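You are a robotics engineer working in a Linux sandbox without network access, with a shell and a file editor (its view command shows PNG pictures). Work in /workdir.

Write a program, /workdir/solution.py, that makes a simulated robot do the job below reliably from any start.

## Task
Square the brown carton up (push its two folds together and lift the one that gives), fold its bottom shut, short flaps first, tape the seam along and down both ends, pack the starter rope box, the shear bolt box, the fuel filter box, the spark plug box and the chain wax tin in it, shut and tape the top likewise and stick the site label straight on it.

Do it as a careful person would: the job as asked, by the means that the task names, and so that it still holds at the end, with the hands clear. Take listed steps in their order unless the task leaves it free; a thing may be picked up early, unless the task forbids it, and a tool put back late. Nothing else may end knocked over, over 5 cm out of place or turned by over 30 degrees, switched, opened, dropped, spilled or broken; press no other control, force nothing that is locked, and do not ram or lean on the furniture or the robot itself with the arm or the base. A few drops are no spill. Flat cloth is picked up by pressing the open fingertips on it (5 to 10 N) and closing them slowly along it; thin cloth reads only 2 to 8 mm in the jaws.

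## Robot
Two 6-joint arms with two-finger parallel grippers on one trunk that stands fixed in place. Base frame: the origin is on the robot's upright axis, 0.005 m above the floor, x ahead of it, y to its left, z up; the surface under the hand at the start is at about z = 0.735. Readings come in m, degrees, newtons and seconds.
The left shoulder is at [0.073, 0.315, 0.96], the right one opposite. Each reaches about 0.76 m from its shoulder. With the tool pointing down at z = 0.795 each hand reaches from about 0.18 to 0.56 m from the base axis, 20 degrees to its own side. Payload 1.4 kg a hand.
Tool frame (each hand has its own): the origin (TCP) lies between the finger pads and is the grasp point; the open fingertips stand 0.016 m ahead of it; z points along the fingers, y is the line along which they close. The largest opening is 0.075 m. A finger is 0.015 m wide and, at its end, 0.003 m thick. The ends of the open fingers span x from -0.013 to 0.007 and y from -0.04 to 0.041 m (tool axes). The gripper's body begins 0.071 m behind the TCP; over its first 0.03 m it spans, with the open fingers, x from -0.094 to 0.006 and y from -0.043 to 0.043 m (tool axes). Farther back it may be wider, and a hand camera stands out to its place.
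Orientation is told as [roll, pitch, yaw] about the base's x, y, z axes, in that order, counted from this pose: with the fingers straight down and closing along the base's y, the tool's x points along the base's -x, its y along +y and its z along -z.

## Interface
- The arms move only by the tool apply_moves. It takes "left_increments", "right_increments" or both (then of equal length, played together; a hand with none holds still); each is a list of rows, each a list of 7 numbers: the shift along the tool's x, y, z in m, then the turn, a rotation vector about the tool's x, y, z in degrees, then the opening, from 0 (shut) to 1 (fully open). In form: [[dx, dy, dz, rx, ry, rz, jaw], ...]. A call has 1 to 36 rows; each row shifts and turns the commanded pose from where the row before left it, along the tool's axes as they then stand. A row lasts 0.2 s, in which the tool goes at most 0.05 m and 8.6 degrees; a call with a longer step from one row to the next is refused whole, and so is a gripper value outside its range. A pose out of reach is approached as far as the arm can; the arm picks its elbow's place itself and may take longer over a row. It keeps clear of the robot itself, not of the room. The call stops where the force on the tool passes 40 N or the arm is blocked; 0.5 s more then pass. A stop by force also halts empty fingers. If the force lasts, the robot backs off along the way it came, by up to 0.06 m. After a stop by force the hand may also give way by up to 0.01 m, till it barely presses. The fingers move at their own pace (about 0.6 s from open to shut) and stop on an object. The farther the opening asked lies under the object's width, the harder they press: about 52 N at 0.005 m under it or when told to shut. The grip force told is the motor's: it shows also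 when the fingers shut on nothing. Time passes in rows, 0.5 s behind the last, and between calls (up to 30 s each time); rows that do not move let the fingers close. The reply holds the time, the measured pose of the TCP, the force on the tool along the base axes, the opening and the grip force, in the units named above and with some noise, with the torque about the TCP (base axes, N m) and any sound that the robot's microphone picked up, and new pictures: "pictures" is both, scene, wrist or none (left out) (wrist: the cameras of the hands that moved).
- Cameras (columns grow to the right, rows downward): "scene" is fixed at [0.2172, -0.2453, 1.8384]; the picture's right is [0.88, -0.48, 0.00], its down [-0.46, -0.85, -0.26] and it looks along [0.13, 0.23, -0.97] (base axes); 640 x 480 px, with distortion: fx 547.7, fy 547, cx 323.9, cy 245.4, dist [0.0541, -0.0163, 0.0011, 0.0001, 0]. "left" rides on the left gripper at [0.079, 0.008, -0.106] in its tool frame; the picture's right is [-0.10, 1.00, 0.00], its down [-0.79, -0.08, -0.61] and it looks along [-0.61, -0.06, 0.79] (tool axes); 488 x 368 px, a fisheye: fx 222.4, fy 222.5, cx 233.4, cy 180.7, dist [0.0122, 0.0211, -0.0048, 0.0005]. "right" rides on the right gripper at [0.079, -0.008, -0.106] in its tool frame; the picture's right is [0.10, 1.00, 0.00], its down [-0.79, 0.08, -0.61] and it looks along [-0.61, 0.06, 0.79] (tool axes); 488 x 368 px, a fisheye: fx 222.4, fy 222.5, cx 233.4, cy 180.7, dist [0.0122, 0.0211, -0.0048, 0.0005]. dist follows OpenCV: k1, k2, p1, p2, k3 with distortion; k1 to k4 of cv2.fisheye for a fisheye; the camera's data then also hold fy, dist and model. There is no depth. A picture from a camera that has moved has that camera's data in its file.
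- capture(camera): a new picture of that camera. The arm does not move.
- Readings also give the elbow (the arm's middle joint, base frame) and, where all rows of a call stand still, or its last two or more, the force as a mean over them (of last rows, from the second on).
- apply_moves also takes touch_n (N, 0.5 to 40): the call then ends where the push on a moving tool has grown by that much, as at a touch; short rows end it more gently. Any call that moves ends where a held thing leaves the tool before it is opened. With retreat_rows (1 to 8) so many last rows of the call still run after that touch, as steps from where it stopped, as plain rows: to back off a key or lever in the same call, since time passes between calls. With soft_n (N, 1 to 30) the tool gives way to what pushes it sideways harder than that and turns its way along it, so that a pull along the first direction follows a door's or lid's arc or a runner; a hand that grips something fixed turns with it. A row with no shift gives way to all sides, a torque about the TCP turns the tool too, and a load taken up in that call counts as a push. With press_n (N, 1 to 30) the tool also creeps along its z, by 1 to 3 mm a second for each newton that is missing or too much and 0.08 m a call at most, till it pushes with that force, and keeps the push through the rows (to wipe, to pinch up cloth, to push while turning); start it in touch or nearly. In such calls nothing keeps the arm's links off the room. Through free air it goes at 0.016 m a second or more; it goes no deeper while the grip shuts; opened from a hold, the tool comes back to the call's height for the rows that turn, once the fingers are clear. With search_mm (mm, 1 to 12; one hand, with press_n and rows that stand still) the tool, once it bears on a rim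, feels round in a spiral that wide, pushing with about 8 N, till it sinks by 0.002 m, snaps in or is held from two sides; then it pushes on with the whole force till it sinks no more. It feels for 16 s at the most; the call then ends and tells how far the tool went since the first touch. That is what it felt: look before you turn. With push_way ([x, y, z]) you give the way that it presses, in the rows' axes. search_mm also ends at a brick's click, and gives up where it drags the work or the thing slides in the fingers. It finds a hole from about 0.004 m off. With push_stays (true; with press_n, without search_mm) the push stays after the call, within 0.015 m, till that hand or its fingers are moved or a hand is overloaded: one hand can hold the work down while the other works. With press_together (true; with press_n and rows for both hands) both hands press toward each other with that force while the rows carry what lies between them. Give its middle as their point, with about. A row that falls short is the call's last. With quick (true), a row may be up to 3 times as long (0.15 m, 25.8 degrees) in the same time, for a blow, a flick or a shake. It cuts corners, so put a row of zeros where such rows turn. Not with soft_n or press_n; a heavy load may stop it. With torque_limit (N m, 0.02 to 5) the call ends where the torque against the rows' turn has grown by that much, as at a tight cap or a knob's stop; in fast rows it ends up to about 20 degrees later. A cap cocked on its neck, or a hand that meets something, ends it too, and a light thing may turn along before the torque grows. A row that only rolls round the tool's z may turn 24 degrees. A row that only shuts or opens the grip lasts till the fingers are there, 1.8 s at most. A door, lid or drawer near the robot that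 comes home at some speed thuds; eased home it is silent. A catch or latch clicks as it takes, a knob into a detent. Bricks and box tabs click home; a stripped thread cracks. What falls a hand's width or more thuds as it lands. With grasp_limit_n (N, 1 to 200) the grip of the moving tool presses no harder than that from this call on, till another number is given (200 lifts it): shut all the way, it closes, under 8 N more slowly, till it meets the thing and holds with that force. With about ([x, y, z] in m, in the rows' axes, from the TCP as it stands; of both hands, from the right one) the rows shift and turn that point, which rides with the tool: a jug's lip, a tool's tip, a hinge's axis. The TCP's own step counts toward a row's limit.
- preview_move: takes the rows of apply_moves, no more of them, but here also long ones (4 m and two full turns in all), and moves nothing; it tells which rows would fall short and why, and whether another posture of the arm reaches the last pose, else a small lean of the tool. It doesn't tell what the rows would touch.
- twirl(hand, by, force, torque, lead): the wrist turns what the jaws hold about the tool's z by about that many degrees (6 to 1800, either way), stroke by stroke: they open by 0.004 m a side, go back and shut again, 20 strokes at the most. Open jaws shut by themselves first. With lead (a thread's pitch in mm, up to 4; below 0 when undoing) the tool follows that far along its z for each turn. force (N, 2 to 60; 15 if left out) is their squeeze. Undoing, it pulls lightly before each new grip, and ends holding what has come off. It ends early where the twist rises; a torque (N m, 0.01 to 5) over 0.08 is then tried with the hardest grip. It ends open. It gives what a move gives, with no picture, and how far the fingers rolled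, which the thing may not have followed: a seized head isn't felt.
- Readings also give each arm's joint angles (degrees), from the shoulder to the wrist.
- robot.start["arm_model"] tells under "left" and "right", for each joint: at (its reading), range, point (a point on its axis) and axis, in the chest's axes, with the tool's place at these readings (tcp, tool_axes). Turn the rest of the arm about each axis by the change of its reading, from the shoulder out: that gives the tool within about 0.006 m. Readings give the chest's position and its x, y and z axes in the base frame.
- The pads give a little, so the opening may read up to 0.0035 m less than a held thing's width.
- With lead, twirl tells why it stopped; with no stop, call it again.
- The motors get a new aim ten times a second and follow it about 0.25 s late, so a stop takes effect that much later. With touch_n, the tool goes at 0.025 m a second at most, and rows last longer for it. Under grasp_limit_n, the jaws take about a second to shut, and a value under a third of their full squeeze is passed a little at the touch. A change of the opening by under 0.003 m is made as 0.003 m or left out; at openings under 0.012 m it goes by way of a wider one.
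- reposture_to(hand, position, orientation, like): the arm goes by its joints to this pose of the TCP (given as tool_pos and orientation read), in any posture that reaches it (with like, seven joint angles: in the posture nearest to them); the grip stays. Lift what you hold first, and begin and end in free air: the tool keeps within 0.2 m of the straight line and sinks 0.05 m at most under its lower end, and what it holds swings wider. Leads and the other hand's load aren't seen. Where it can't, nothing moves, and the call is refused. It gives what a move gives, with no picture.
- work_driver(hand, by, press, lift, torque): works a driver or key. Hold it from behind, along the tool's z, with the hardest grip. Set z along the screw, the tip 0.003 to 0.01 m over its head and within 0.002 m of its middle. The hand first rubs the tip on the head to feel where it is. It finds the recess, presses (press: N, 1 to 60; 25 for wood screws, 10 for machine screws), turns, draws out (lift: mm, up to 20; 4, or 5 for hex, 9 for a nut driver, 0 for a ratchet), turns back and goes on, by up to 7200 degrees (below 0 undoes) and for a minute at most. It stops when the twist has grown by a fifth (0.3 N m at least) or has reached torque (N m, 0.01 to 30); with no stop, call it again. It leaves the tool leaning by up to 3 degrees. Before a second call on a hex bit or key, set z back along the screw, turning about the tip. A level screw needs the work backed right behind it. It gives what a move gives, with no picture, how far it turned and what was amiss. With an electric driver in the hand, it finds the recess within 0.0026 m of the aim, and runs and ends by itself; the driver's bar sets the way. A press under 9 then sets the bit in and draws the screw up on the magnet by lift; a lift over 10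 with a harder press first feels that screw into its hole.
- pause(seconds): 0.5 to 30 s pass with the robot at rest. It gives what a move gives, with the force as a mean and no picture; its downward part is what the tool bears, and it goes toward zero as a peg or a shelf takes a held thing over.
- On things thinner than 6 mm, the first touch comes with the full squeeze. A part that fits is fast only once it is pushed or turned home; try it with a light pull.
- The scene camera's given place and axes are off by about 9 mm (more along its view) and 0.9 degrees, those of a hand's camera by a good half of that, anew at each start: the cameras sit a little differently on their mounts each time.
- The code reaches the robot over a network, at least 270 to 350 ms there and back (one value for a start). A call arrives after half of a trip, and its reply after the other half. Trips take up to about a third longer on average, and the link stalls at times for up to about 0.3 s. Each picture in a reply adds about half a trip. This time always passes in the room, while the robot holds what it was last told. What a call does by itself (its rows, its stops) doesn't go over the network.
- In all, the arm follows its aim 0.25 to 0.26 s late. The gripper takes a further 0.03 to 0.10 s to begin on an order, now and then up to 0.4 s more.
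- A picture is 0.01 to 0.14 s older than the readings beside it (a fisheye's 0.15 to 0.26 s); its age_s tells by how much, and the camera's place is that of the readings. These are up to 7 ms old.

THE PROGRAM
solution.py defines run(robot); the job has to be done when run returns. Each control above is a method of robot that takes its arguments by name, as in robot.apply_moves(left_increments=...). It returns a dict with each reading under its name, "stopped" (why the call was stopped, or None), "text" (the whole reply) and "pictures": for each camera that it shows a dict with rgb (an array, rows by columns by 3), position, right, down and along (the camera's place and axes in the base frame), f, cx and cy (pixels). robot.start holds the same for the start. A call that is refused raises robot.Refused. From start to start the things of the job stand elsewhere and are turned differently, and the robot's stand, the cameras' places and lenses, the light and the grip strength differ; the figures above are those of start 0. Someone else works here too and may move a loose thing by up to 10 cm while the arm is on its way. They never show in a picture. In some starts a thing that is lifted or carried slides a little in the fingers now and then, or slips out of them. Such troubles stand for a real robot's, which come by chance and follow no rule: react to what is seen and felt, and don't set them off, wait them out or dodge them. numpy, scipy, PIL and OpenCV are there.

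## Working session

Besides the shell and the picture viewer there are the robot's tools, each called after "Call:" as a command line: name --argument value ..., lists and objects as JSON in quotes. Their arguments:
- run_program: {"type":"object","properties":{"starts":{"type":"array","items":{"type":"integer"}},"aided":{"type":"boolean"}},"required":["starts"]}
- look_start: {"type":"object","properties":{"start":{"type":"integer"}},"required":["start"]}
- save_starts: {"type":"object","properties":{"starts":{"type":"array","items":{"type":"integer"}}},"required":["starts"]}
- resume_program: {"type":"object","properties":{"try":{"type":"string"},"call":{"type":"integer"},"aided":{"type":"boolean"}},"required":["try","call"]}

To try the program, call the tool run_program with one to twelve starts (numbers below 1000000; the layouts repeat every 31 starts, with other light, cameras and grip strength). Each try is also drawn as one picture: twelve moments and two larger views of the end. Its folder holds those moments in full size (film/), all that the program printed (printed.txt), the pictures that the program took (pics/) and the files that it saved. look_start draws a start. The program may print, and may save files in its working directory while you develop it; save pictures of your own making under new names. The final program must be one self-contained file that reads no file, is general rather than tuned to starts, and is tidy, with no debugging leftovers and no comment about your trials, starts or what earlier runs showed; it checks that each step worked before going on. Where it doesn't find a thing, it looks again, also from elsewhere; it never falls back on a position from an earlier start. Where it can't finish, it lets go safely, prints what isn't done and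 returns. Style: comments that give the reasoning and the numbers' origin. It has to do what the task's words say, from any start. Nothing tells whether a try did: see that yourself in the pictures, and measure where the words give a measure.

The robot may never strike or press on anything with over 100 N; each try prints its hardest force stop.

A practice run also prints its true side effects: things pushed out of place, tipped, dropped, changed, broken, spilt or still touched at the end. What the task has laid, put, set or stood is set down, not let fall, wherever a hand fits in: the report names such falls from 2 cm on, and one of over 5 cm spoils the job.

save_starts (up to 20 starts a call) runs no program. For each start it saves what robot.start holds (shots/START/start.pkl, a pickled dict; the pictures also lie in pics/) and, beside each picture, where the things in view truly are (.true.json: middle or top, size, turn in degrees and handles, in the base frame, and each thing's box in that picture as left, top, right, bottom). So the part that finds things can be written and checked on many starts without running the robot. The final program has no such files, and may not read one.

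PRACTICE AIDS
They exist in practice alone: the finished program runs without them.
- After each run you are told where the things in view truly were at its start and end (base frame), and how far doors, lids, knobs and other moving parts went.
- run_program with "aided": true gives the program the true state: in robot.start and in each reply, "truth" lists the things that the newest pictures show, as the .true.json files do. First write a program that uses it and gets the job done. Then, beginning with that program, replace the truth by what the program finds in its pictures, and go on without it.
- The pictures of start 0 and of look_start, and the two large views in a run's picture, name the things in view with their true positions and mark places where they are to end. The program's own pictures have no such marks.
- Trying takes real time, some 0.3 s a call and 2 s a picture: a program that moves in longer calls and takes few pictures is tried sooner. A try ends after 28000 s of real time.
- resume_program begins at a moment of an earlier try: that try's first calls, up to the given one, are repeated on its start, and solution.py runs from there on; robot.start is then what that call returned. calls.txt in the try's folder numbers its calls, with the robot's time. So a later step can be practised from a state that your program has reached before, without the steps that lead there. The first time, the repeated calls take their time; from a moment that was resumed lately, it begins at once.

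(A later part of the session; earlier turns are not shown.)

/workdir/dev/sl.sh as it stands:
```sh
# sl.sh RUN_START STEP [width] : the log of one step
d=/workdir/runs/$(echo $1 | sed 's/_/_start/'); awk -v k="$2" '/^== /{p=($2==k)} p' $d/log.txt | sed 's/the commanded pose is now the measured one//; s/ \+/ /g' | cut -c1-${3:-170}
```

```bash
cd /workdir && cat src/g_bench.py
```

```text
# ---------------------------------------------------------------- looking and finding ways

AMPLE = 0.015  # more clearance than this is no better: a hand gets within about 5 mm of its aim
Choice = namedtuple("Choice", "score room option")


def clearance(arm, path, blocks):
    frames = arm.links(arm.joints_for(np.array([aim.pose for aim in path]))[0])
    return distance_to(blocks, arm_balls(frames, arm.gap, arm.load)).min()


def room(arm, path, blocks, load=None):
    """The least clearance along a path of aims; a degree from a joint's stop counts as 1.5 mm.
    Only the fingers and what they hold may touch the table."""
    q, margin = arm.joints_for(np.array([aim.pose for aim in path]))
    if margin.min() < 0:
        return -1.0
    frames = arm.links(q)
    gap = max(arm.gap if aim.gap is None else aim.gap for aim in path)
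    spare = min(0.0015 * margin.min(), (body_balls(frames) @ [0, 0, 1, -1]).min() + 0.005,
                distance_to(blocks, arm_balls(frames, gap, load or arm.load)).min())
    # For a push the hand is sent farther than it gets, and the robot refuses that near its chest.
    sent = [at + GIVE * arm.torques(links, apply(aim.pose, aim.at), aim.force)
            for at, links, aim in zip(q, frames, path) if spare > 0 and norm(aim.force) > 6]
    return min(spare, distance_to(CHEST, body_balls(arm.links(sent))).min()) if sent else spare


def rate(options, room_for):
    """Of (cost, option) pairs, the one with the most room beyond its cost."""
    chosen = Choice(-1.0, -1.0, None)
    for cost, option in sorted(options, key=lambda pair: pair[0]):
        if AMPLE - cost <= chosen.score:
            break
        spare = min(room_for(option), AMPLE)
        if spare > 0 and spare - cost > chosen.score:
            chosen = Choice(spare - cost, spare, option)
    return chosen


def needed(option, what):
    if option is None:
        raise Failed(f"there is no room to {what}")
    return option


def choose(options, room_for, what):
    return needed(rate(options, room_for).option, what)


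def best_path(arm, options, blocks, load=None):
    return rate(options, lambda path: room(arm, path, blocks, load)).option


def best_room(arm, options, blocks, load=None):
    return rate(options, lambda path: room(arm, path, blocks, load)).room


def choose_path(arm, options, blocks, what):
    return needed(best_path(arm, options, blocks), what)


def swept_by(arm, path, load=None):
    return [each for aim in path for each in
            arm_blocks(arm.links(arm.joints_for(aim.pose)[0]), aim.gap or 0, load or arm.load)]


def carried(change, path):
    """A path that has gone along with a thing's change of pose."""
    return [aim._replace(pose=change @ aim.pose, force=change[:3, :3] @ aim.force) for aim in path]


class Bench(Rig):
    """The robot at its table, with all that lies on it."""

    def __init__(self, robot):
        super().__init__(robot)
        self.table = None
        self.leaflet = Thing("leaflet", "white", LEAFLET_SHEET, LEAFLET_BOXES, range(-30, 31, 10))
        self.carton = Carton()
        self.gun = Gun()
        self.label = Thing("label", "white", LABEL_SHEET, FEEDER_BOXES, range(-60, 61, 10),
                           FEEDER_HEIGHT)
        self.label_place = None  # on the carton's top, once it is laid
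        self.goods = [Good(name, *looks) for name, looks in GOODS.items()]
        self.things = [self.leaflet, self.carton, self.gun, self.label, *self.goods]
        self.loose = [*self.goods, self.gun]
        for thing in self.things:  # the leaflet stands behind them all
            thing.neighbours = [other for other in self.things[1:] if other is not thing]
        self.dice = np.random.default_rng(0)

    def obstacles(self, *but):
        return CHEST + [each for thing in self.things if thing not in but for each in thing.blocks()]

    def fixtures(self):
        """What has to stay where it is."""
        return self.obstacles(self.carton, *self.loose)

    def other(self, arm):
        return self.arms[arm is self.left]

    def other_arm(self, arm, aim=None):
        """The other arm, where it is or at an aim, with the distance that the robot keeps from it."""
        return [(at, half + 0.015) for at, half in swept_by(self.other(arm), [aim or self.other(arm).aim])]

    def on_table(self, points):
        """How far points are inside the table's rim."""
        inside = np.asarray(points)[..., :2] - self.table[:2, 3]
        return (TABLE_HALF - np.abs(inside @ self.table[:2, :2])).min(-1)

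    def route(self, arm, goal, blocks, berth=0.03):
        """Joint angles that lead to an aim round the blocks: the shortest way through poses
        scattered above the straight one, of which only as many legs are checked as need be."""
        gap = max(arm.gap, goal.gap or 0)
        ends = np.array([arm.aim.pose, goal.pose])
        q = arm.joints_for(ends)[0]
        near = q[0] + (q[1] - q[0]) * self.dice.uniform(-0.1, 1.1, (300, 1)) + self.dice.normal(0, 12, (300, 6))
        near[:, 1:3] -= self.dice.uniform(0, 30, (300, 2))  # shoulder and elbow raise the hand
        nodes, margin = arm.joints_for(np.vstack([*(shift(z=z) @ ends for z in (0.04, 0.08, 0.14, 0.2)),
                                                  arm.links(near)[:, -1]]))
        nodes = np.vstack([q, nodes[margin > 6]])

        def clearance(joints):
            return distance_to([*blocks, block(-2, 2, -2, 2, -1, 0)], arm_balls(arm.links(joints), gap, arm.load))

        # A swing gives things a wide berth, except near its ends where they are closer.
        spare = clearance(q)

        def clear(joints):
            least = np.minimum(spare - 0.003 + berth / 60 * norm(joints[:, None] - q), berth).min(1)
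            return clearance(joints) >= least

        nodes = nodes[clear(nodes)]
        cost, checked = norm((nodes[:, None] - nodes) * SWEEP) + 10, set()
        while len(checked) < 300:
            before, chain = dijkstra(cost, indices=0, return_predecessors=True)[1], [1]
            while chain[0] > 0:
                chain.insert(0, before[chain[0]])
            if chain[0] < 0:
                break
            legs = [leg for leg in zip(chain, chain[1:]) if leg not in checked]
            if not legs:
                return nodes[chain[1:]]
            a, b = legs[0]
            checked.add((a, b))
            if not clear(np.linspace(nodes[a], nodes[b], int(cost[a, b] / 4))).all():
                cost[a, b] = cost[b, a] = np.inf
        if berth > 0.01:
            return self.route(arm, goal, blocks, berth / 2)
        raise Failed(f"the {arm.name} arm finds no free way")

    def travel(self, goals):
        """Take arms through free air to their aims: together if they stay apart, else in turn."""
        for arm, goal in goals.items():
            if goal.gap is not None:
                if arm.load.thing:
                    raise Failed(f"the {arm.name} hand is not free")
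                arm.aim = arm.aim._replace(gap=goal.gap)
        if len(goals) == 2:
            ways = eased({arm: self.route(arm, goals[arm], self.obstacles()) for arm in goals})
            left, right = (arm.links(ways[arm]) for arm in self.arms)
            if all(distance_to(arm_blocks(a, OPENING, self.left.load),
                               arm_balls(b, OPENING, self.right.load)) > 0.04
                   for a, b in zip(left, right)):
                self.swing(ways)
                return
        for arm in sorted(goals, key=lambda arm: -room(arm, [goals[arm]], self.other_arm(arm))):
            self.swing(eased({arm: self.route(arm, goals[arm], self.obstacles() + self.other_arm(arm))}))

    def withdraw(self):
        """Take hands that touch something back into free air."""
        for arm in self.arms:
            ways = [((back + up + 2 * out) / 100,
                     [Aim(shift(0, out * arm.side, up) @ arm.pose @ shift(z=-back) @ turn(Y, -pitch))])
                    for back, up, pitch in ((0, 0, 0), (0, 0.06, 0), (0.06, 0, 0), (0.05, 0.04, 0),
                                            (0.05, 0.1, 10), (0.05, 0.15, 20)) for out in (0, 0.05)]
            path = (best_path(arm, ways, self.obstacles() + self.other_arm(arm))
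                    or best_path(arm, ways[2:], CHEST) or ways[0][1])
            with contextlib.suppress(Failed):  # then it stays as far as it has got
                if not arm.load.blocks and arm.gap > arm.aim.gap + 0.0015:  # it is shut on a flap
                    self.move({arm: [Aim(arm.pose, max(arm.gap, 0.03))]}, rest=2)
                self.move({arm: path}, speed=0.06)

    def free_arms(self):
        return [arm for arm in self.arms if not arm.load.blocks]

    def viewpoint(self, arm, point, distance, blocks, aside=0.0):
        """A pose from which a hand's camera, on its own side of a point, looks down at it."""
        way = np.degrees(np.arctan2(*(point - arm.shoulder[:3, 3])[1::-1])) - arm.side * (15 + aside)
        options = []
        for yaw, pitch, further in itertools.product(range(-40, 41, 20), (-10, 5, 20, 35, 50),
                                                     (1, 0.8, 1.2, 1.5)):
            # The middle of what the fingers leave of the picture is 20 degrees off their line.
            pose = (hand(point, way + yaw, pitch) @ turn(Y, -20) @ shift(z=-distance * further)
                    @ turn(Y, 20) @ shift(*FINGERTIP - arm.mount[:3, 3]))
            options.append(((abs(yaw) + abs(pitch - 25)) / 4000 + abs(further - 1) / 50, Aim(pose)))
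        return rate(options, lambda aim: room(arm, [aim], blocks) - 0.015).option

    def views_of(self, point, arms, distance=0.36, aside=0.0):
        goals = {}
        for arm in arms:
            # An arm that stays, or whose pose is chosen already, is in the way of this one.
            beside = self.other_arm(arm, *goals.values()) if goals or len(arms) == 1 else []
            goals[arm] = self.viewpoint(arm, point, distance, self.obstacles() + beside, aside) or arm.aim
        self.travel(goals)
        return self.look(arms)

    def approach(self, paths, watched=False):
        """Bring hands to the start of their paths. An idle arm that is in the way or is to watch
        goes first, if it can to where it sees the carton."""
        for arm, path in paths.items():
            idle, swept = self.other(arm), swept_by(arm, path)
            if idle not in paths and (watched or clearance(idle, [idle.aim], swept) < 0.05):
                blocks = self.obstacles() + self.other_arm(idle) + [(at, half + 0.05) for at, half in swept]
                aims = (self.viewpoint(idle, point, 0.36, blocks, 15)
                        for point in np.linspace(self.carton.body[:3, 3], [0.5, 0.45 * idle.side, 0], 4))
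                self.travel({idle: next(filter(None, aims), idle.aim)})
        self.travel({arm: path[0] for arm, path in paths.items()})

    def free_for(self, thing):
        """The cells of the ground plan on which to look for a thing: the gun and the leaflet have
        the colours of several others."""
        cells = np.dstack([GROUND, np.zeros(GROUND.shape) + 0.01])[:, :, None]
        alike = [each for other in (self.gun, self.leaflet) if other is not thing
                 for each in other.blocks()]
        return (self.on_table(GROUND) > -0.03) & (distance_to(alike, cells) > 0)

    def seen_in(self, thing, views):
        """Whether the views show a thing, where it was or elsewhere; its pose is then set."""
        return (thing.pose is not None and thing.refit(views)
                or thing.accept(thing.best_fit(views, self.free_for(thing))))

    def find(self, thing, views=()):
        """Locate a thing in the views at hand; failing that, look at it, and then all round."""
        if views and self.seen_in(thing, views):
            return
        self.withdraw()
        arms = self.free_arms()
        if thing.pose is not None:
            middle = apply(thing.pose, thing.faces.mean((0, 1)))
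            nearest = min(arms, key=lambda arm: norm(arm.shoulder[:3, 3] - middle))
            for distance, aside in ((0.38, 0), (0.45, -25)):
                views = self.views_of(middle, arms if thing is self.carton else [nearest], distance, aside)
                if self.seen_in(thing, views):
                    return
        views = []
        for arm in arms:
            for x, y in ((0.45, 0.05), (0.6, 0.3), (0.55, 0.55), (0.35, 0.45)):
                views += self.views_of(np.array([x, y * arm.side, 0]), [arm], 0.4, -15)
        if not self.seen_in(thing, views):
            raise Failed(f"the {thing.name} is nowhere to be seen")

    def reach_for(self, thing, plan):
        """Bring hands to the start of the paths that plan() gives, and return these paths as they
        have to run for where the thing is seen from there: it may have been moved meanwhile."""
        for _ in range(4):
            paths, before = plan(), thing.pose
            self.approach(paths, thing is self.carton)
            views = self.look(self.arms if thing is self.carton else list(paths))
            if not thing.refit(views):
                self.find(thing, views)
            elif (np.abs(change_of(before, thing.pose)) < [0.012] * 3 + [6] * 3).all():
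                return {arm: carried(thing.pose @ inv(before), path) for arm, path in paths.items()}
            if norm(change_of(before, thing.pose)[:3]) > 0.03:
                break
        raise Failed(f"the {thing.name} is not where the hands expect it")

    def reach_for_carton(self, options, what, arms=None):
        """The same at the carton, for each hand by the best of its options(arm)."""
        return self.reach_for(self.carton, lambda: {
            arm: choose_path(arm, options(arm), self.obstacles(self.carton), what) for arm in arms or self.arms})

    def carton_became(self, after):
        """Find the carton, and tell whether it looks more as it should after some work than before."""
        carton, before = self.carton, self.carton.at(self.carton.pose)
        carton.become(after)
        views = self.views_of(carton.body[:3, 3], self.free_arms())
        new, old = (state.best_fit(views, self.free_for(carton)).match for state in (after, before))
        LOG('  became', new, old)
        if new < old - 0.02:
            carton.become(before)
        self.find(carton, views)
        return new >= old - 0.02

    def survey(self):
        """Look all round, calibrate arms and cameras, and find the table and all that is on it."""
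        views = []
        for q in SURVEY:
            self.swing(eased({arm: [q] for arm in self.arms}), gap=0)
            views += self.look()
        points = calibrate(views, self.arms)
        for arm in self.arms:
            arm.grey = balance([view for view in views if view.arm is arm])
        _, x, y, yaw = likely_places(from_above(views, "table", 0), TABLE_TOP, range(-24, 25, 3))[0]
        top = fit(views, lambda v: {"table": apply(nudge(v), TABLE_TOP)}, [x, y, 0, 0, 0, yaw],
                  [0.05, 0.05, 0.01, 1, 1, 3], FROM_AFAR)
        if top.match < 0.4:
            raise Failed("the table's rim is not to be seen")
        self.table = placed(*top.values[:2], 0, top.values[5])
        for arm in self.arms:
            arm.shoulder = self.table @ inv(nudge(top.values)) @ arm.shoulder
            arm.aim = arm.aim._replace(pose=arm.pose)
        for view in views:
            view.place()
        # Nothing on the table but the leaflet is higher than the feeder.
        high = points[(self.on_table(points) > 0) & (np.abs(points[:, 2] - 0.18) < 0.09)]
        self.leaflet.pose = placed(*np.median(high, axis=0)[:2], 0, yaw) @ shift(-0.09, -0.02)
        for _ in range(3):
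            self.leaflet.take(self.leaflet.fit_at(views, *self.leaflet.pose[:2, 3],
                                                  yaw_of(self.leaflet.pose)).values)
        for thing in [thing for thing in self.things[1:] if not self.seen_in(thing, views)]:
            self.find(thing)
        for thing in self.loose:
            thing.arm = self.left if (inv(self.table) @ thing.pose)[1, 3] > 0 else self.right
        self.gun.arm = self.right
```

```bash
cd /workdir && cat src/h_carrying.py src/j_spots.py
```

```text
# ---------------------------------------------------------------- taking and putting down

def persist(step, bench, *arguments):
    """Do a step that starts from what it sees; try again if it fails."""
    for tries_left in range(5, -1, -1):
        try:
            return step(bench, *arguments)
        except Failed as trouble:
            recover(bench)
            if not tries_left:
                raise
            print(f"Once more, since {trouble}.")


def recover(bench):
    """Get both hands into free air, and look for what has slipped out of them."""
    lost = [release(arm) for arm in bench.arms if arm.load.thing and has_slipped(arm)]
    bench.withdraw()
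    for arm in bench.arms:  # in case the trouble came from that
        arm.astray = arm.astray or norm(arm.miss) > 0.008
    for thing in lost:
        search(bench, thing, bench.look())


def search(bench, thing, views):
    """Find a thing that has fallen. Only in the carton can it be hidden."""
    try:
        bench.find(thing, views)
    except Failed:
        if thing not in bench.goods or not bench.carton.holds(thing.pose):
            raise
        print(f"The {thing.name} was last held over the carton, and is not to be seen outside it.")


def has_slipped(arm):
    return arm.gap < arm.load.thing.width - 0.012


def release(arm):
    """Note that an arm's load now lies below where it was held."""
    thing, pose = arm.load.thing, arm.pose @ arm.load.seat
    thing.take([*pose[:2, 3], yaw_of(pose)])
    arm.load = Load()
    return thing


def best_grasp(bench, thing, room_after=lambda load: AMPLE):
    """The path to a grasp for which room_after(load) says that the thing can be put down."""
    blocks = bench.obstacles(thing)

    def room_for(path):
        spare = room(thing.arm, path, blocks)
        return min(spare, room_after(thing.as_load(path[-1].pose))) if spare > 0 else spare

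    return rate(thing.grasps(), room_for).option


def take(bench, thing, room_after):
    """Grasp and lift a thing, unless it is held already."""
    arm = thing.arm
    if arm.load.thing is thing:
        return
    path = bench.reach_for(thing, lambda: {
        arm: needed(best_grasp(bench, thing, room_after), f"take the {thing.name}")})[arm]
    bench.move({arm: path}, speed=0.06)
    if norm(arm.miss) < 0.012:
        bench.shut(arm, thing.grip)
    LOG('  take', thing.name, STATE(bench, [arm]))
    if abs(arm.gap - thing.width) > 0.007:
        bench.move({arm: [path[-1]] * 2 + path[::-1]}, speed=0.06)
        raise Failed(f"the grasp missed the {thing.name}")
    thing.home = thing.pose if thing.home is None else thing.home
    # As far as the hand has missed its aim along the jaws' line, they have centred the thing.
    missed = nudge(change_of(path[-1].pose, arm.pose) * [1, 0, 1, 0, 1, 0])
    arm.load, thing.pose = thing.as_load(path[-1].pose @ missed), None
    bench.move({arm: [Aim(shift(z=0.05) @ path[-1].pose)]}, speed=0.06)


def check_hold(arm):
    if has_slipped(arm):
        raise Failed(f"the {arm.load.thing.name} has slipped out")


def gauge(bench, arm):
    """See how a load sits in the jaws: it may have slid or swivelled between them. So near by, the
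    camera's own error shows too, as a shift across the jaws."""
    def pose(v):
        return arm.pose @ nudge([*v[:3], 0, v[3], 0]) @ arm.load.seat

    thing, (view,) = arm.load.thing, bench.look([arm])
    check_hold(arm)
    del view.loads[arm]
    near, far = (fit([view], lambda v: {thing.colour: apply(pose(v), thing.faces)}, np.zeros(4),
                     [0.006, 0.003, 0.006, 6], reaches) for reaches in (FROM_AFAR[4:], FROM_AFAR))
    found = far if far.match > near.match + 0.1 else near  # far edges may be the background's
    LOG('  gauge #%d' % G.n, thing.name, found.values[[0, 2, 3]] * [1e3, 1e3, 1], found.match, found.shown, found is far)
    if found.match > 0.5:
        arm.load = thing.as_load(arm.pose, pose(found.values * [1, 0, 1, 1]))


def lowering(pose, load):
    """The path that sets a load down at a pose, with the gap to which the jaws will open."""
    return [Aim(shift(z=height) @ pose @ inv(load.seat), min(load.thing.width + 0.02, OPENING))
            for height in (0.06, 0.01, -0.001)]


def held(path):
    """A path with the jaws left as they are."""
    return [aim._replace(gap=None) for aim in path]


def set_down(bench, arm, path):
    """Follow a path with the jaws shut, open them at its end and go back along it."""
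    bench.move({arm: held(path)}, speed=0.06)
    LOG('  down', STATE(bench, [arm]))
    for aside in ((-0.005, 0.007), (0, -0.014), (0.005, 0.007)):
        if arm.miss[2] > 0.014:  # it has landed on an edge
            path = [aim._replace(pose=aim.pose @ shift(*aside)) for aim in path]
            bench.move({arm: held(path[-3:])}, speed=0.06)
            LOG('  down again', STATE(bench, [arm]))
    if arm.miss[2] > 0.03:
        bench.move({arm: held(path[::-1])}, speed=0.08)
        raise Failed(f"the {arm.load.thing.name} does not get down to its place")
    check_hold(arm)
    release(arm)
    bench.move({arm: [path[-1]] * 2 + path[::-1]}, speed=0.08)


def parking_places(bench, thing, keep_out=(), grasp=None):
    """Free places for a thing; they cost least where it is easily taken again, far from the carton."""
    arm, blocks = thing.arm, bench.obstacles(thing) + [hull(bench.carton, bench.carton.pose, 0.015)]
    places = np.array([placed(*arm.shoulder[:2, 3], thing.height, way * arm.side) @ placed(far, 0, 0, yaw)
                       for way in range(-45, 91, 3) for far in np.arange(0.2, 0.63, 0.02) for yaw in (0, -35, 35)])
    around = moved(places, balls_on([block(*box) for box in thing.boxes]))
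    places = places[(bench.on_table(around).min(1) > 0.015) & (distance_to(blocks, around) > 0.03)
                    & (distance_to(keep_out, around) > 0.025)]
    q, margin = arm.joints_for(places @ (thing.grasp() if grasp is None else grasp))
    spare = np.minimum(0.001 * margin, distance_to(bench.obstacles(thing), arm_balls(arm.links(q), OPENING)))
    costs = (0.006 * (spare < 0.005) + 0.001 * np.clip(14 - margin, 0, 14) + np.clip(AMPLE - spare, 0, AMPLE) / 4
             + np.maximum(0.36 - norm((places - bench.carton.pose)[:, :3, 3]), 0) / 50)
    return list(zip(costs, places))


def put(bench, thing, places, regrasp=True):
    """Put a thing at the best of some (cost, pose) places."""
    arm, blocks = thing.arm, bench.obstacles(thing)

    def best_place(load):
        return rate(places, lambda pose: room(arm, lowering(pose, load), blocks, load))

    (take_for if regrasp else take)(bench, thing, lambda load: best_place(load).room)
    path = lowering(needed(best_place(arm.load).option, f"put the {thing.name} down"), arm.load)
    bench.approach({arm: held(path)})
    set_down(bench, arm, path)
    bench.find(thing, bench.look([arm]))


def best_drawing(thing, blocks):
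    return rate(thing.drawing_paths(),
                lambda path: room(thing.arm, path, blocks, thing.as_load(path[1].pose, thing.pose))).option


def access_to(thing, blocks):
    """The blocks that an arm sweeps to grasp a thing, or else to draw it nearer."""
    path = best_path(thing.arm, thing.grasps(), blocks) or best_drawing(thing, blocks)
    return swept_by(thing.arm, path, thing.as_load(path[1].pose, thing.pose)) if path else []


def get_at(bench, thing):
    """For a thing that cannot be grasped: put aside what is in the way, or draw the thing nearer."""
    arm = thing.arm
    others = [other for other in bench.loose if other.pose is not None and best_grasp(bench, other)]
    make_way(bench, access_to(thing, bench.obstacles(thing, *others)), things=others)
    if best_grasp(bench, thing):
        return
    paths = bench.reach_for(thing, lambda: {
        arm: needed(best_drawing(thing, bench.obstacles(thing)), f"reach the {thing.name}")})
    LOG('  draw', thing.name)
    bench.move(paths, speed=0.05, grasp_limit_n=200)
    thing.pose = paths[arm][-1].pose @ inv(paths[arm][0].pose) @ thing.pose
    bench.find(thing, bench.look([arm]))


def take_for(bench, thing, room_after):
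    """Take a thing by a grasp that suits some work. If it lies or is held such that there is none,
    it is first put where it can be taken better."""
    arm = thing.arm
    if arm.load.thing not in (None, thing):
        put(bench, arm.load.thing, parking_places(bench, arm.load.thing))
    for _ in range(3):
        if not arm.load.thing and not best_grasp(bench, thing):
            get_at(bench, thing)
    if room_after(arm.load) <= 0 if arm.load.thing else not best_grasp(bench, thing, room_after):
        LOG('  regrasp', thing.name)
        grasp = choose([(k / 1000, thing.grasp(pitch)) for k, pitch in enumerate(thing.pitches)],
                       lambda grasp: room_after(thing.as_load(grasp, np.eye(4))), f"handle the {thing.name}")
        put(bench, thing, parking_places(bench, thing, grasp=grasp), regrasp=False)
    take(bench, thing, room_after)


# ---------------------------------------------------------------- moving the carton

# Each piece of work wants the carton at a spot of its own: with its long side pointing away from
# the robot, or across. A need is an arm's choice of paths for that work, in the carton's frame.
LENGTHWISE, CROSSWISE = 0, -90
Need = namedtuple("Need", "arm options load", defaults=(Load(),))
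ENOUGH = 0.008
MOVE_COST = 0.01  # so much more room is worth moving the carton for


def turned_to(pose, yaw, period=180):
    """Of the poses that differ by half turns, or by quarter turns, the one nearest to a yaw."""
    return pose @ turn(Z, period * round((yaw - yaw_of(pose)) / period))


def ahead(pose):
    return turned_to(pose, 0, 90)


def options_at(spot, need):
    return [(cost, carried(spot, path)) for cost, path in need.options]


def room_at(spot, needs, blocks):
    spare = AMPLE
    for need in needs:
        if spare > 0:
            spare = min(spare, best_room(need.arm, options_at(spot, need), blocks, need.load))
    return spare


def with_later(spare, spot, later, blocks):
    """Needs that could be met elsewhere count only once there is enough room for the others."""
    return min(spare, max(room_at(spot, later, blocks), 0) + ENOUGH) if spare > ENOUGH else spare


def make_way(bench, keep_out, spot=np.eye(4), needs=(), things=None):
    """Put aside the loose things that lie in some blocks or leave no room for some needs."""
    staying = bench.fixtures()
    swept = [each for need in needs for each in swept_by(
        need.arm, best_path(need.arm, options_at(spot, need), staying, need.load) or [], need.load)]
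    least = min(room_at(spot, needs, staying), ENOUGH)
    for thing in bench.loose if things is None else things:
        if thing.pose is None:
            continue
        if (distance_to(keep_out, balls_on(thing.blocks())) < ENOUGH
                or room_at(spot, needs, staying + thing.blocks()) < least):
            LOG('  park', thing.name)
            persist(put, bench, thing, parking_places(bench, thing, keep_out + swept))
        staying += thing.blocks()


def hull(carton, pose, margin):
    at, half = block(*carton.boxes[0], pose)
    return at, half + margin


def standing_room(bench, carton, poses, keep_free=(), overhang=0.02):
    """The room round the carton at each of some poses; it may overhang the table by a little."""
    around = moved(np.array(poses), balls_on([block(*carton.boxes[0])]))
    return np.minimum(distance_to([*bench.fixtures(), *keep_free], around) - 0.005,
                      bench.on_table(around).min(1) + overhang)


def spots_for(bench, carton, yaw, keep_free=()):
    """Where the carton can stand. A spot costs more the farther off and the tighter it is, and for
    each loose thing that lies there."""
    spots = np.array([placed(x, y, 0, yaw + turned) for x in np.arange(0.28, 0.57, 0.02)
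                      for y in np.arange(-0.3, 0.31, 0.025) for turned in range(-36, 37, 6)])
    spare = standing_room(bench, carton, spots, keep_free)
    spots, spare = spots[spare > 0.005], spare[spare > 0.005]
    costs = (np.maximum(AMPLE - spare, 0) + norm((spots - carton.pose)[:, :3, 3]) / 60
             + np.abs(wrap(yaw_of(spots) - yaw)) / 3e4)
    for thing in bench.loose:
        if thing.pose is not None:
            costs += (0.004 if thing is bench.gun else 0.002) * (distance_to([hull(carton, np.eye(4), 0.05)],
                                          moved(inv(spots), balls_on(thing.blocks()))) < 0)
    return list(zip(costs, spots))


def pinch_flap(bench, arm, path, grip):
    """Go to a path's second aim and shut the jaws on a flap there. Returns the rest of the path."""
    bench.move({arm: path[:2]}, speed=0.08)
    DBG('astride')
    bench.shut(arm, grip)
    DBG('pinched')
    if not 0.001 < arm.gap < path[1].gap - 0.025:
        bench.move({arm: [path[1]] * 3 + path[:1]}, speed=0.08)
        raise Failed("the fingers missed the flap")
    return path[2:]


def rolling(carton, goal, angles, shares):
    """The carton's frames as it is tipped over its far lower edge and drawn part way to a goal."""
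    start = ahead(carton.pose)
    far = apply(inv(start) @ carton.pose, carton.faces)[..., 0].max()
    edges = start @ shift(far), goal @ shift(-carton.body[2, 3])
    return np.array([between(*edges, share) @ turn(Y, angle) @ shift(-far) for angle, share in zip(angles, shares)])


def raising_paths(carton, goal, arm):
    """A hand pinches the lying carton's upper flap and swings it up. It cannot come in level, so
    its jaws grip lightly, and close as the flap turns in line with them. Until then it presses the
    lower edge on the table, or the carton would whip round and out of the jaws."""
    rim = shift(-HEIGHT / 2 - FLAP, -SHORT / 2 * cos(carton.corner), 2 * carton.body[2, 3] - CARD / 2)
    angles = np.array([0, 0, 0, 0, 10, 20, 32, 45, 57, 68, 79, 90, 90, 90, 90, 90, 90])
    gaps = np.array([1, 1, *[0] * 11, 1, 1, 1, 1])
    for dip, in_line in ((20, 20), (32, 20), (44, 20), (55, 32)):
        askew = dip * np.maximum(1 - angles / in_line, 0)
        across = 0.026 * sin(askew) / cos(askew)  # how much of the opening the flap takes up
        rolled = rolling(carton, goal, angles, np.interp(angles, [in_line, 75], [0, 1])) @ rim
        presses = rolled[:, :3, :3] @ [2, 0, -2.3] * ((angles > 0) & (angles <= in_line))[:, None]
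        rolled[0] = rolled[0] @ shift(-0.04)
        rolled[2:-5, 2, 3] += 0.004
        rolled[-1, 2, 3] += 0.055
        frames = rolled @ turn(Y, askew - 90) @ np.array([shift(width / 2) for width in across])
        for pitch, along in itertools.product((25, 40, 10, 50), (0, 0.035, -0.035)):
            yield (dip - 20) / 4000 + abs(pitch - 25) / 1e4 + abs(along) / 20, list(map(
                Aim, frames @ hand([0, along, -0.026], -90 * arm.side, pitch), gaps * (across + 0.037), presses))


def pinching_needs(bench, carton, frame):
    """How either hand begins to raise the lying carton, told in some frame."""
    return [Need(arm, [(cost, carried(inv(frame), path[:7]))
                       for cost, path in raising_paths(carton, ahead(carton.pose), arm)]) for arm in bench.arms]


def astride(hinge, arm, place, push, pitch, lean, gap):
    """Open jaws that push inward and down with the outer pad; the fingers' shells would slip."""
    return touching(hinge, place * [1, arm.side, 1], turn(X, -arm.side * lean) @ hand(0 * Z, 0, pitch),
                    [0.006, arm.side * gap / 2, TIP], [0, -arm.side * push[0], -push[1]], gap)


def clasping_paths(frames, arm, width=SHORT):
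    """Both hands hold the carton between their outer pads, just under its upper edges, and take the
    point between them through some frames. Under a squeeze of 9 N the soft wrists would buckle."""
    # How far the pads are out and up from where they hold, and the squeeze.
    closing = [(0.012, 0.06, 0), (0.012, 0, 0), (0, 0, 0)]
    stages = [*((frames[0], *stage) for stage in closing), *((frame, 0, 0, 5) for frame in frames),
              *((frames[-1], *stage) for stage in closing[::-1])]
    for pitch, lean in itertools.product((15, 28, 3, 40), (48, 57)):
        yield abs(pitch - 15) / 1e4 + (lean - 48) / 3000, [
            astride(frame, arm, np.array([0, width / 2 + CARD + out, up]), (squeeze, -0.1 * squeeze), pitch, lean, OPENING)
            for frame, out, up, squeeze in stages]


def tipping_paths(carton, goal, arm):
    """Lifted by its near upper corner, the standing carton swings under that by its own weight.
    It is then let down over the edge that is lowest."""
    corner = np.array([-LONG / 2 - CARD + 0.022, 0, carton.top[2, 3] + CARD - 0.022])
    start, edge = ahead(carton.pose) @ shift(*corner), goal @ shift(-carton.body[2, 3])
    return clasping_paths([start, start, *(
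        edge @ shift(*apply(turn(Y, angle), corner - (LONG / 2 + CARD) * X) + lift * Z)
        for angle, lift in ((54, 0.004), (63, 0.002), (72, 0), (81, 0), (90, -0.002), (90, -0.002)))], arm)


def tipping_needs(bench, carton, goal=None):
    """What each hand has to do to tip the carton, about where it is or toward a goal."""
    paths_for = tipping_paths if carton.stands else raising_paths
    return [Need(arm, list(paths_for(carton, ahead(carton.pose if goal is None else goal), arm)))
            for arm in bench.arms]


def tip_over(bench, yaw, later=()):
    """Roll the carton a quarter turn away from the robot: both hands lay it down, one raises it."""
    carton, blocks = bench.carton, bench.fixtures()
    tipped = carton.tipped(ahead(carton.pose))
    raising = tipping_needs(bench, tipped.at(np.eye(4)))

    def needs_for(spot, arms):
        return [need for need in tipping_needs(bench, carton, spot) if need.arm in arms]

    def room_for(plan):
        spare = room_at(np.eye(4), needs_for(*plan), blocks)
        if spare > 0 and carton.stands:
            return min(spare, max(room_at(plan[0], [need], blocks) for need in raising))
        return with_later(spare, plan[0], later, blocks)

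    teams = [(0, bench.arms)] if carton.stands else [
        (AMPLE - choice.score, [arm]) for arm, options, _ in pinching_needs(bench, carton, np.eye(4))
        for choice in [rate(options, lambda path: room(arm, path, blocks))] if choice.option]
    spots = [(cost + abs(change[5]) / 1e4, spot) for cost, spot in spots_for(bench, tipped, yaw)
             for change in [change_of(ahead(carton.pose), ahead(spot))] if norm(change[:2]) < 0.16 and abs(change[5]) < 25]
    plans = [(cost + extra, (spot, arms)) for cost, spot in spots for extra, arms in teams]
    plan = rate(plans, room_for).option
    if not plan and not carton.stands:
        make_raisable(bench)
    spot, arms = needed(plan, "tip the carton")
    LOG('  tip', spot[:2, 3], int(yaw_of(spot)), [arm.name for arm in arms], room_for((spot, arms)))
    make_way(bench, [hull(carton, carton.pose, 0), hull(tipped, spot, 0.025)], needs=needs_for(spot, arms))
    paths = bench.reach_for_carton(lambda arm: needs_for(spot, [arm])[0].options, "tip the carton", arms)
    if not carton.stands:
        paths = {arm: pinch_flap(bench, arm, path, 10) for arm, path in paths.items()}
    try:
        bench.move(paths, speed=0.07)
    except Failed as trouble:
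        print(f"While tipping the carton, {trouble}.")
        recover(bench)
    if not bench.carton_became(carton.tipped(ahead(spot))):
        raise Failed("the carton did not tip over")


def way_to(bench, goal):
    """Poses that lead the standing carton to a goal, if need be in a bow round what is fixed."""
    carton, shares = bench.carton, np.linspace(0, 1, 9)
    straight = [between(carton.pose, goal, share) for share in shares]
    ways = [(np.hypot(x, y) / 20, [shift(x * sin(180 * share), y * sin(180 * share)) @ pose
                                   for share, pose in zip(shares, straight)])
            for x, y in itertools.product((0, -0.025, 0.025, -0.05, 0.05), repeat=2)]
    return rate(ways, lambda way: standing_room(bench, carton, way[1:], overhang=0.07).min() + 0.005).option


def turning_paths(tops, sides):
    """A hand pinches an upright long flap and takes the carton's top through some poses."""
    for side, along, back, pitch in itertools.product(sides, (0, 0.03, -0.03), (0, 180), (25, 10, 40)):
        grasp = hand([along, side * (SHORT + CARD) / 2, 0.04], back, pitch)
        first, last = tops[0] @ grasp, tops[-1] @ grasp
        yield abs(along) / 20 + abs(pitch - 25) / 1e4, [
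            Aim(shift(z=0.09) @ first, 0.04), Aim(first, 0.04),
            *(Aim(shift(z=0.004) @ top @ grasp, 0) for top in tops),
            Aim(last, 0), *[Aim(last, 0.04)] * 3, Aim(shift(z=0.08) @ last, 0.04)]


def drag_toward(bench, goal, sides):
    """Take the standing carton by a long flap, as far toward a goal as one grasp will go."""
    carton = bench.carton
    ways = list(filter(None, (way_to(bench, goal @ turn(Z, half)) for half in (0, 180))))

    def best(blocks):
        options = [(cost + abs(change_of(way[0], way[-1])[5]) / 1e4 + extra, (arm, path, way[:count]))
                   for way in ways for count, extra in ((9, 0), (7, 0.01), (5, 0.011), (3, 0.02))
                   for cost, path in turning_paths([pose @ shift(z=carton.top[2, 3])
                                                    for pose in [carton.pose, *way[1:count]]], sides)
                   for arm in bench.free_arms()]
        return choose(options, lambda option: room(*option[:2], blocks), "turn the carton")

    arm, path, way = best(bench.fixtures())
    ways = [way]
    make_way(bench, [hull(carton, pose, 0.01) for pose in way[1:]] + [hull(carton, goal, 0.02)])
    (arm, path), = bench.reach_for(carton, lambda: dict([best(bench.obstacles(carton))[:2]])).items()
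    rest = pinch_flap(bench, arm, path, 30)
    try:
        bench.move({arm: rest}, speed=0.08)
    finally:
        carton.pose = upright(arm.pose @ inv(path[1].pose) @ carton.pose)
    bench.find(carton, bench.look())


def carrying_paths(carton, poses, arm):
    """By its upper edges, however it rests; an open tube may lean to one side."""
    tube = np.allclose(carton.tilt, turn(X, 90))
    middle = shift(0, -tube * SHORT / 2 * cos(carton.corner),
                   carton.top[2, 3] - 0.014 if carton.stands else 2 * carton.body[2, 3] - 0.018)
    return clasping_paths([ahead(pose) @ middle for pose in poses], arm, LONG if tube else SHORT)


def lift_to(bench, goal):
    """With no upright long flap to take it by, both hands carry the carton."""
    carton = bench.carton
    way = needed(way_to(bench, turned_to(goal, yaw_of(carton.pose))), "carry the carton")
    make_way(bench, [hull(carton, pose, 0.015) for pose in way[1:]])
    bench.move(bench.reach_for_carton(lambda arm: carrying_paths(carton, [carton.pose, *way[1:]], arm),
                                      "carry the carton"), speed=0.06)
    carton.pose = way[-1]
    bench.find(carton, bench.look())


def make_raisable(bench):
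    """Carry the lying carton to where a hand gets at its upper flap."""
    carton, blocks = bench.carton, bench.fixtures()
    pinches = pinching_needs(bench, carton, carton.pose)

    def room_for(pose):
        spare = min(best_room(arm, carrying_paths(carton, [pose], arm), blocks) for arm in bench.arms)
        return min(spare, max(room_at(pose, [need], blocks) for need in pinches)) if spare > 0 else spare

    spots = spots_for(bench, carton, yaw_of(carton.pose) - yaw_of(ahead(carton.pose)))
    lift_to(bench, choose(spots, room_for, "raise the carton"))


def bring(bench, yaw, needs, later=(), keep_free=(), at_cost=1.0):
    """Get the standing carton to a spot that suits some needs, and if it can later ones too.
    It takes up blocks that are to be kept free only at some cost."""
    carton, blocks = bench.carton, bench.fixtures()

    def room_for(spot):
        return with_later(room_at(spot, needs, blocks), spot, later, blocks)

    for moves in range(6):
        here = turned_to(carton.pose, yaw)
        spots = [(cost + extra + MOVE_COST * (1 + moves / 2), spot) for extra, free in ((0, keep_free), (at_cost, ()))
                 for cost, spot in spots_for(bench, carton, yaw, free)]
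        if abs(wrap(yaw_of(here) - yaw)) < 42:
            spots += [(extra, here) for extra, free in ((0, keep_free), (at_cost, ()))
                      if standing_room(bench, carton, [here], free)[0] > -0.005]
        spot = choose(spots, room_for, "work at the carton")
        LOG('  spot', spot[:2, 3], int(yaw_of(spot)), room_for(spot), 'here' if spot is here else '')
        if spot is here:
            return make_way(bench, [], here, needs)
        for thing in filter(None, [arm.load.thing for arm in bench.arms]):
            put(bench, thing, parking_places(bench, thing, [hull(carton, spot, 0.03)]))
        sides = [side for side in (1, -1) if carton.flaps[1 + side] < 25]
        if sides:
            drag_toward(bench, spot, sides)
        else:
            lift_to(bench, spot)
    raise Failed("the carton does not get to where the hands can work at it")
```

```bash
cd /workdir && cat src/c_cameras.py | sed -n 1,80p; cat src/z_run.py; sh dev/sl.sh 141_99 2 200
```

```text
# ---------------------------------------------------------------- the cameras and their calibration

def camera_pose(picture):
    pose = shift(*picture["position"])
    axes = np.column_stack([picture["right"], picture["down"], picture["along"]])
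    pose[:3, :3] = Rotation.from_matrix(axes).as_matrix()
    return pose


class View:
    """A picture from a hand's fisheye camera, with the state of both arms when it was taken."""

    def __init__(self, picture, arm, arms):
        self.rgb = np.ascontiguousarray(picture["rgb"], np.uint8)
        self.focal = np.array([picture["f"], picture["fy"]])
        self.centre = np.array([picture["cx"], picture["cy"]])
        self.lens = np.r_[picture["dist"][::-1], 1]
        self.arm = arm
        self.states = {each: (each.joints - each.zero_error, each.gap) for each in arms}
        self.loads = {each: each.load for each in arms}
        self.maps = {}
        self.place()

    def joints(self, arm):
        return self.states[arm][0] + arm.zero_error

    def place(self):
        self.pose = self.arm.links(self.joints(self.arm))[-1] @ self.arm.mount
        self.inverse = inv(self.pose)

    def project(self, points):
        return self.pixels(apply(self.inverse, points))

    def pixels(self, points):
        """Where points of the camera's frame show."""
        angle = np.minimum(np.arctan2(norm(points[..., :2]), points[..., 2]), 1.6)
        radius = angle * np.polyval(self.lens, angle ** 2)
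        return unit(points[..., :2]) * radius[..., None] * self.focal + self.centre

    def rays(self, pixels):
        flat = (pixels - self.centre) / self.focal
        angles = np.linspace(0, 1.6, 400)
        angle = np.interp(norm(flat), angles * np.polyval(self.lens, angles ** 2), angles)[..., None]
        return np.concatenate([unit(flat) * np.sin(angle), np.cos(angle)], -1)


def features(view, sisters):
    """SIFT features as rays and descriptors. What stays dark in all pictures of one camera is its
    own gripper or the lens's rim, and is left out."""
    usual = np.percentile([other.rgb[..., 1] for other in sisters], 85, axis=0)
    free = cv2.erode(np.uint8(usual > 0.6 * np.median(usual)), np.ones((9, 9)))
    sift = cv2.SIFT_create(1500, contrastThreshold=0.015)
    points, marks = sift.detectAndCompute(cv2.cvtColor(view.rgb, cv2.COLOR_RGB2GRAY), free)
    # OpenCV's doubling of the picture moves its key points by a quarter of a pixel.
    return (view.rays(np.array([point.pt for point in points]) - 0.25),
            np.sqrt(marks / marks.sum(1, keepdims=True)))


def matches(one, two, pose_one, pose_two):
    """Index pairs of features that look alike and agree with one motion of the camera."""
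    alike = one[1] @ two[1].T
    i, j = np.arange(len(alike)), alike.argmax(1)
    best, mutual = alike[i, j], alike.argmax(0)[j] == i
    alike[i, j] = 0
    a, b = one[0] @ pose_one[:3, :3].T, two[0][j] @ pose_two[:3, :3].T
    roughly = np.abs(np.cross(a, b) @ unit(pose_two[:3, 3] - pose_one[:3, 3])) < 0.25
    keep = mutual & (1 - best < 0.7 * (1 - alike.max(1))) & roughly & ((a * b).sum(1) > 0.5)
    if keep.sum() < 15:
        return np.zeros((0, 2), int)
    a, b = one[0][keep], two[0][j[keep]]
    _, agree = cv2.findEssentialMat(a[:, :2] / a[:, 2:], b[:, :2] / b[:, 2:], np.eye(3),
                                    cv2.RANSAC, 0.99, 0.008)
    return np.c_[i, j][keep][(agree[:, 0] > 0) & (agree.sum() >= 12)]


def sightings(views):
    """For each sighting of a point seen three times or more: its view, its point and its ray."""
    found = [features(view, [v for v in views if v.arm is view.arm]) for view in views]


# ---------------------------------------------------------------- the job

def stand_up(bench):
    if not bench.carton.stands:
        if bench.carton.corner < SQUARE_ENOUGH:
            square_up(bench)
        tip_over(bench, CROSSWISE, later=flap_needs(bench, FLAP + HEIGHT, True))


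def fold_short_flaps(bench):
    bring(bench, CROSSWISE, flap_needs(bench, bench.carton.top[2, 3], True))
    push_flaps(bench, lambda arm: overfolding_paths(ahead(bench.carton.top), arm), fold_flaps(bench), 92)


def fold_long_flaps(bench, last):
    """At a spot that suits the taping too, and if it can what comes after that."""
    height = bench.carton.top[2, 3]
    bring(bench, LENGTHWISE, taping_needs(bench, height) + flap_needs(bench, height, False),
          label_needs(bench, height) if last else tipping_needs(bench, bench.carton.at(np.eye(4)).shut()),
          bench.gun.blocks_at_home() * last, 1.3 * MOVE_COST)
    fold_flaps(bench)


def turn_over(bench):
    carton = bench.carton
    if carton.taped and carton.stands:
        bring(bench, LENGTHWISE, tipping_needs(bench, carton.at(np.eye(4))))
        tip_over(bench, LENGTHWISE)
    if not carton.stands:
        tip_over(bench, LENGTHWISE)


def stand_clear(bench):
    for thing in filter(None, [arm.load.thing for arm in bench.arms]):
        put(bench, thing, [(-AMPLE, thing.home), *parking_places(bench, thing)])
    bench.travel({arm: Aim(arm.links(SURVEY[2])[-1], 0.03) for arm in bench.arms})


STEPS = [("look round", Bench.survey),
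         ("square the carton up", square_up),
         ("stand it on end", stand_up),
         ("fold the bottom's short flaps", fold_short_flaps),
         ("fold the bottom's long flaps", fold_long_flaps, False),
         ("tape the bottom", tape_seam),
         ("lay the tape gun down", lay_gun_down, True),
         ("turn the carton over", turn_over),
         *((f"pack the {name}", lambda bench, k: pack(bench, bench.goods[k]), k) for k, name in enumerate(GOODS)),
         ("fold the top's short flaps", fold_short_flaps),
         ("fold the top's long flaps", fold_long_flaps, True),
         ("tape the top", tape_seam),
         ("put the tape gun back", lay_gun_down, False),
         ("lay the label on", lay_label),
         ("press it down", press_label),
         ("take the hands away", stand_clear)]


def run(robot):
    bench = Bench(robot)
    for k, (_, step, *arguments) in enumerate(STEPS):
        try:
            persist(step, bench, *arguments)
        except Failed as trouble:
            print(f"Giving up, since {trouble}. Not done:", "; ".join(name for name, *_ in STEPS[k:]))
            with contextlib.suppress(Failed):
                stand_clear(bench)
            return
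== 2 stand it on end #57 t=188 cpu=36
 fit #59 carton [ 0.343 -0.171] [-83 85 2 0 1 -1] m0.82 967 d[-1 0 1] lw=87 brown=[0.351, -0.167] -84
 fit #61 carton [ 0.36 -0.173] [-84 82 2 0 1 -1] m0.64 986 d[-20 27 6] lw=85 brown=[0.366, -0.164] -85
 FAILED #61 there is no room to tip the carton
 fit #65 carton [ 0.358 -0.172] [-85 83 2 0 1 -1] m0.81 944 d[-2 1 -1] lw=85 brown=[0.366, -0.164] -85
 fit #67 carton [ 0.352 -0.147] [-91 86 2 0 3 -1] m0.70 970 d[-8 28 17] lw=87 brown=[0.359, -0.144] -91
 FAILED #67 there is no room to tip the carton
 tip [ 0.3 -0.15] -96 ['right'] 0.008372
 fit #72 carton [ 0.352 -0.145] [-91 87 0 0 3 -1] m0.91 1270 d[0 3 0] lw=87 brown=[0.359, -0.144] -91
 > astride #73 t=286 |l e[-2 0 1] 0d F[1 0 1] g75 |r e[-2 -1 -1] 1d F[-2 0 -1] g75 lw=87 brown=[0.359, -0.144] -91
 > pinched #75 t=291 |l e[-2 0 1] 0d F[1 0 0] g75 |r e[5 3 6] 1d F[-1 -1 0] g30 bbf=-4 lw=85 brown=[0.37, -0.142] -93
 became 0.2047 0.3763
 fit #79 carton NO [ 0.335 -0.128] [-100 85 -4 0 3 -1] m0.21 1418 d[-18 17 -9] lw=77 brown=[0.26, -0.124] -92
 fit #79 carton NO [ 0.244 -0.389] [ 4 63 0 0 3 0] m0.38 882 d[-108 -244 95] lw=77 brown=[0.26, -0.124] -92
 fit #83 carton NO [ 0.383 -0.141] [-88 82 -3 5 2 0] m0.18 1660 d[31 4 3] lw=77 brown=[0.26, -0.124] -92
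 fit #83 carton NO [ 0.226 -0.382] [-1 60 0 0 3 0] m0.45 817 d[-127 -237 91] lw=77 brown=[0.26, -0.124] -92
 fit #85 carton NO [ 0.274 -0.15 ] [-89 86 -1 0 5 -1] m0.26 1373 d[-78 -6 2] lw=77 brown=[0.26, -0.124] -92
 fit #85 carton NO [ 0.332 -0.73 ] [-17 50 0 0 2 -1] m0.43 188 d[ -20 -585 74] lw=77 brown=[0.26, -0.124] -92
 fit #101 carton NO [ 0.324 -0.162] [-69 80 0 0 3 -1] m0.17 2154 d[-28 -17 22] brown=[0.261, -0.124] -92
 fit #101 carton NO [ 0.286 -0.146] [-1 60 0 0 0 -1] m0.30 1873 d[-66 -2 90] brown=[0.261, -0.124] -92
 FAILED #101 the carton is nowhere to be seen
 tip [ 0.3 -0.125] -96 ['right'] 0.008717
 fit #106 carton NO [ 0.357 -0.139] [-68 94 0 0 3 -1] m0.26 1175 d[ 5 6 23] bbf=14 fbf=7 lw=103 brown=[0.26, -0.125] -91
 fit #106 carton NO [ 0.357 -0.139] [-68 94 0 0 3 -1] m0.26 1175 d[ 5 6 23] bbf=14 fbf=7 lw=103 brown=[0.26, -0.125] -91
 fit #106 carton NO [0.428 0.324] [-169 26 0 0 3 -1] m0.46 448 d[ 76 469 -77] bbf=14 fbf=7 lw=103 brown=[0.26, -0.125] -91
 fit #110 carton [ 0.294 -0.115] [-89 87 0 0 2 -1] m0.73 1236 d[-59 30 2] lw=87 brown=[0.302, -0.112] -89
 FAILED #110 the carton is not where the hands expect it
 fit #114 carton [ 0.293 -0.115] [-89 87 0 0 2 -1] m0.70 929 d[-1 0 0] lw=87 brown=[0.302, -0.112] -89
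 fit #116 carton [ 0.352 -0.11 ] [-78 78 0 0 3 -1] m0.75 922 d[-8 40 -6] lw=80 brown=[0.356, -0.097] -78
 FAILED #116 there is no room to tip the carton
 tip [ 0.3 -0.1] -96 ['right'] 0.01112
 fit #121 carton [ 0.35 -0.11] [-79 79 -1 0 2 -3] m0.76 1280 d[-2 0 -1] lw=80 brown=[0.356, -0.097] -78
 > astride #122 t=465 |l e[-4 0 0] 1d F[ 2 -1 0] g75 |r e[-2 -2 -3] 1d F[-2 -1 -1] g74 lw=80 brown=[0.356, -0.097] -78
 > pinched #124 t=470 |l e[-4 0 0] 1d F[1 0 0] g75 |r e[5 4 6] 1d F[-2 0 0] g18 bbf=-2 lw=74 brown=[0.378, -0.083] -83
 !! #125 {'stopped': 'stopped in row 4 (right hand): the held thing left the tool; '} |l e[-4 0 1] 1d F[0 0 0] g75 |r e[ 6 -1 16] 2d F[-2 0 2] g7
 FAILED #127 a move ended early (stopped in row 4 (right hand): the held thing left the tool; )
 became 0.3399 0.895
 fit #131 carton [ 0.374 -0.103] [-81 74 -2 0 3 -2] m0.89 1870 d[24 7 -2] lw=74 brown=[0.379, -0.083] -81
 FAILED #131 the carton did not tip over
tip_over:2074 <- stand_up:2643 <- persist:1509 <- run:2790
 > fail #134 t=490 |l e[ 1 -1 4] 1d F[1 0 0] g75 |r e[0 0 0] 0d F[-1 1 -2] g36 lw=74 brown=[0.379, -0.083] -81
```

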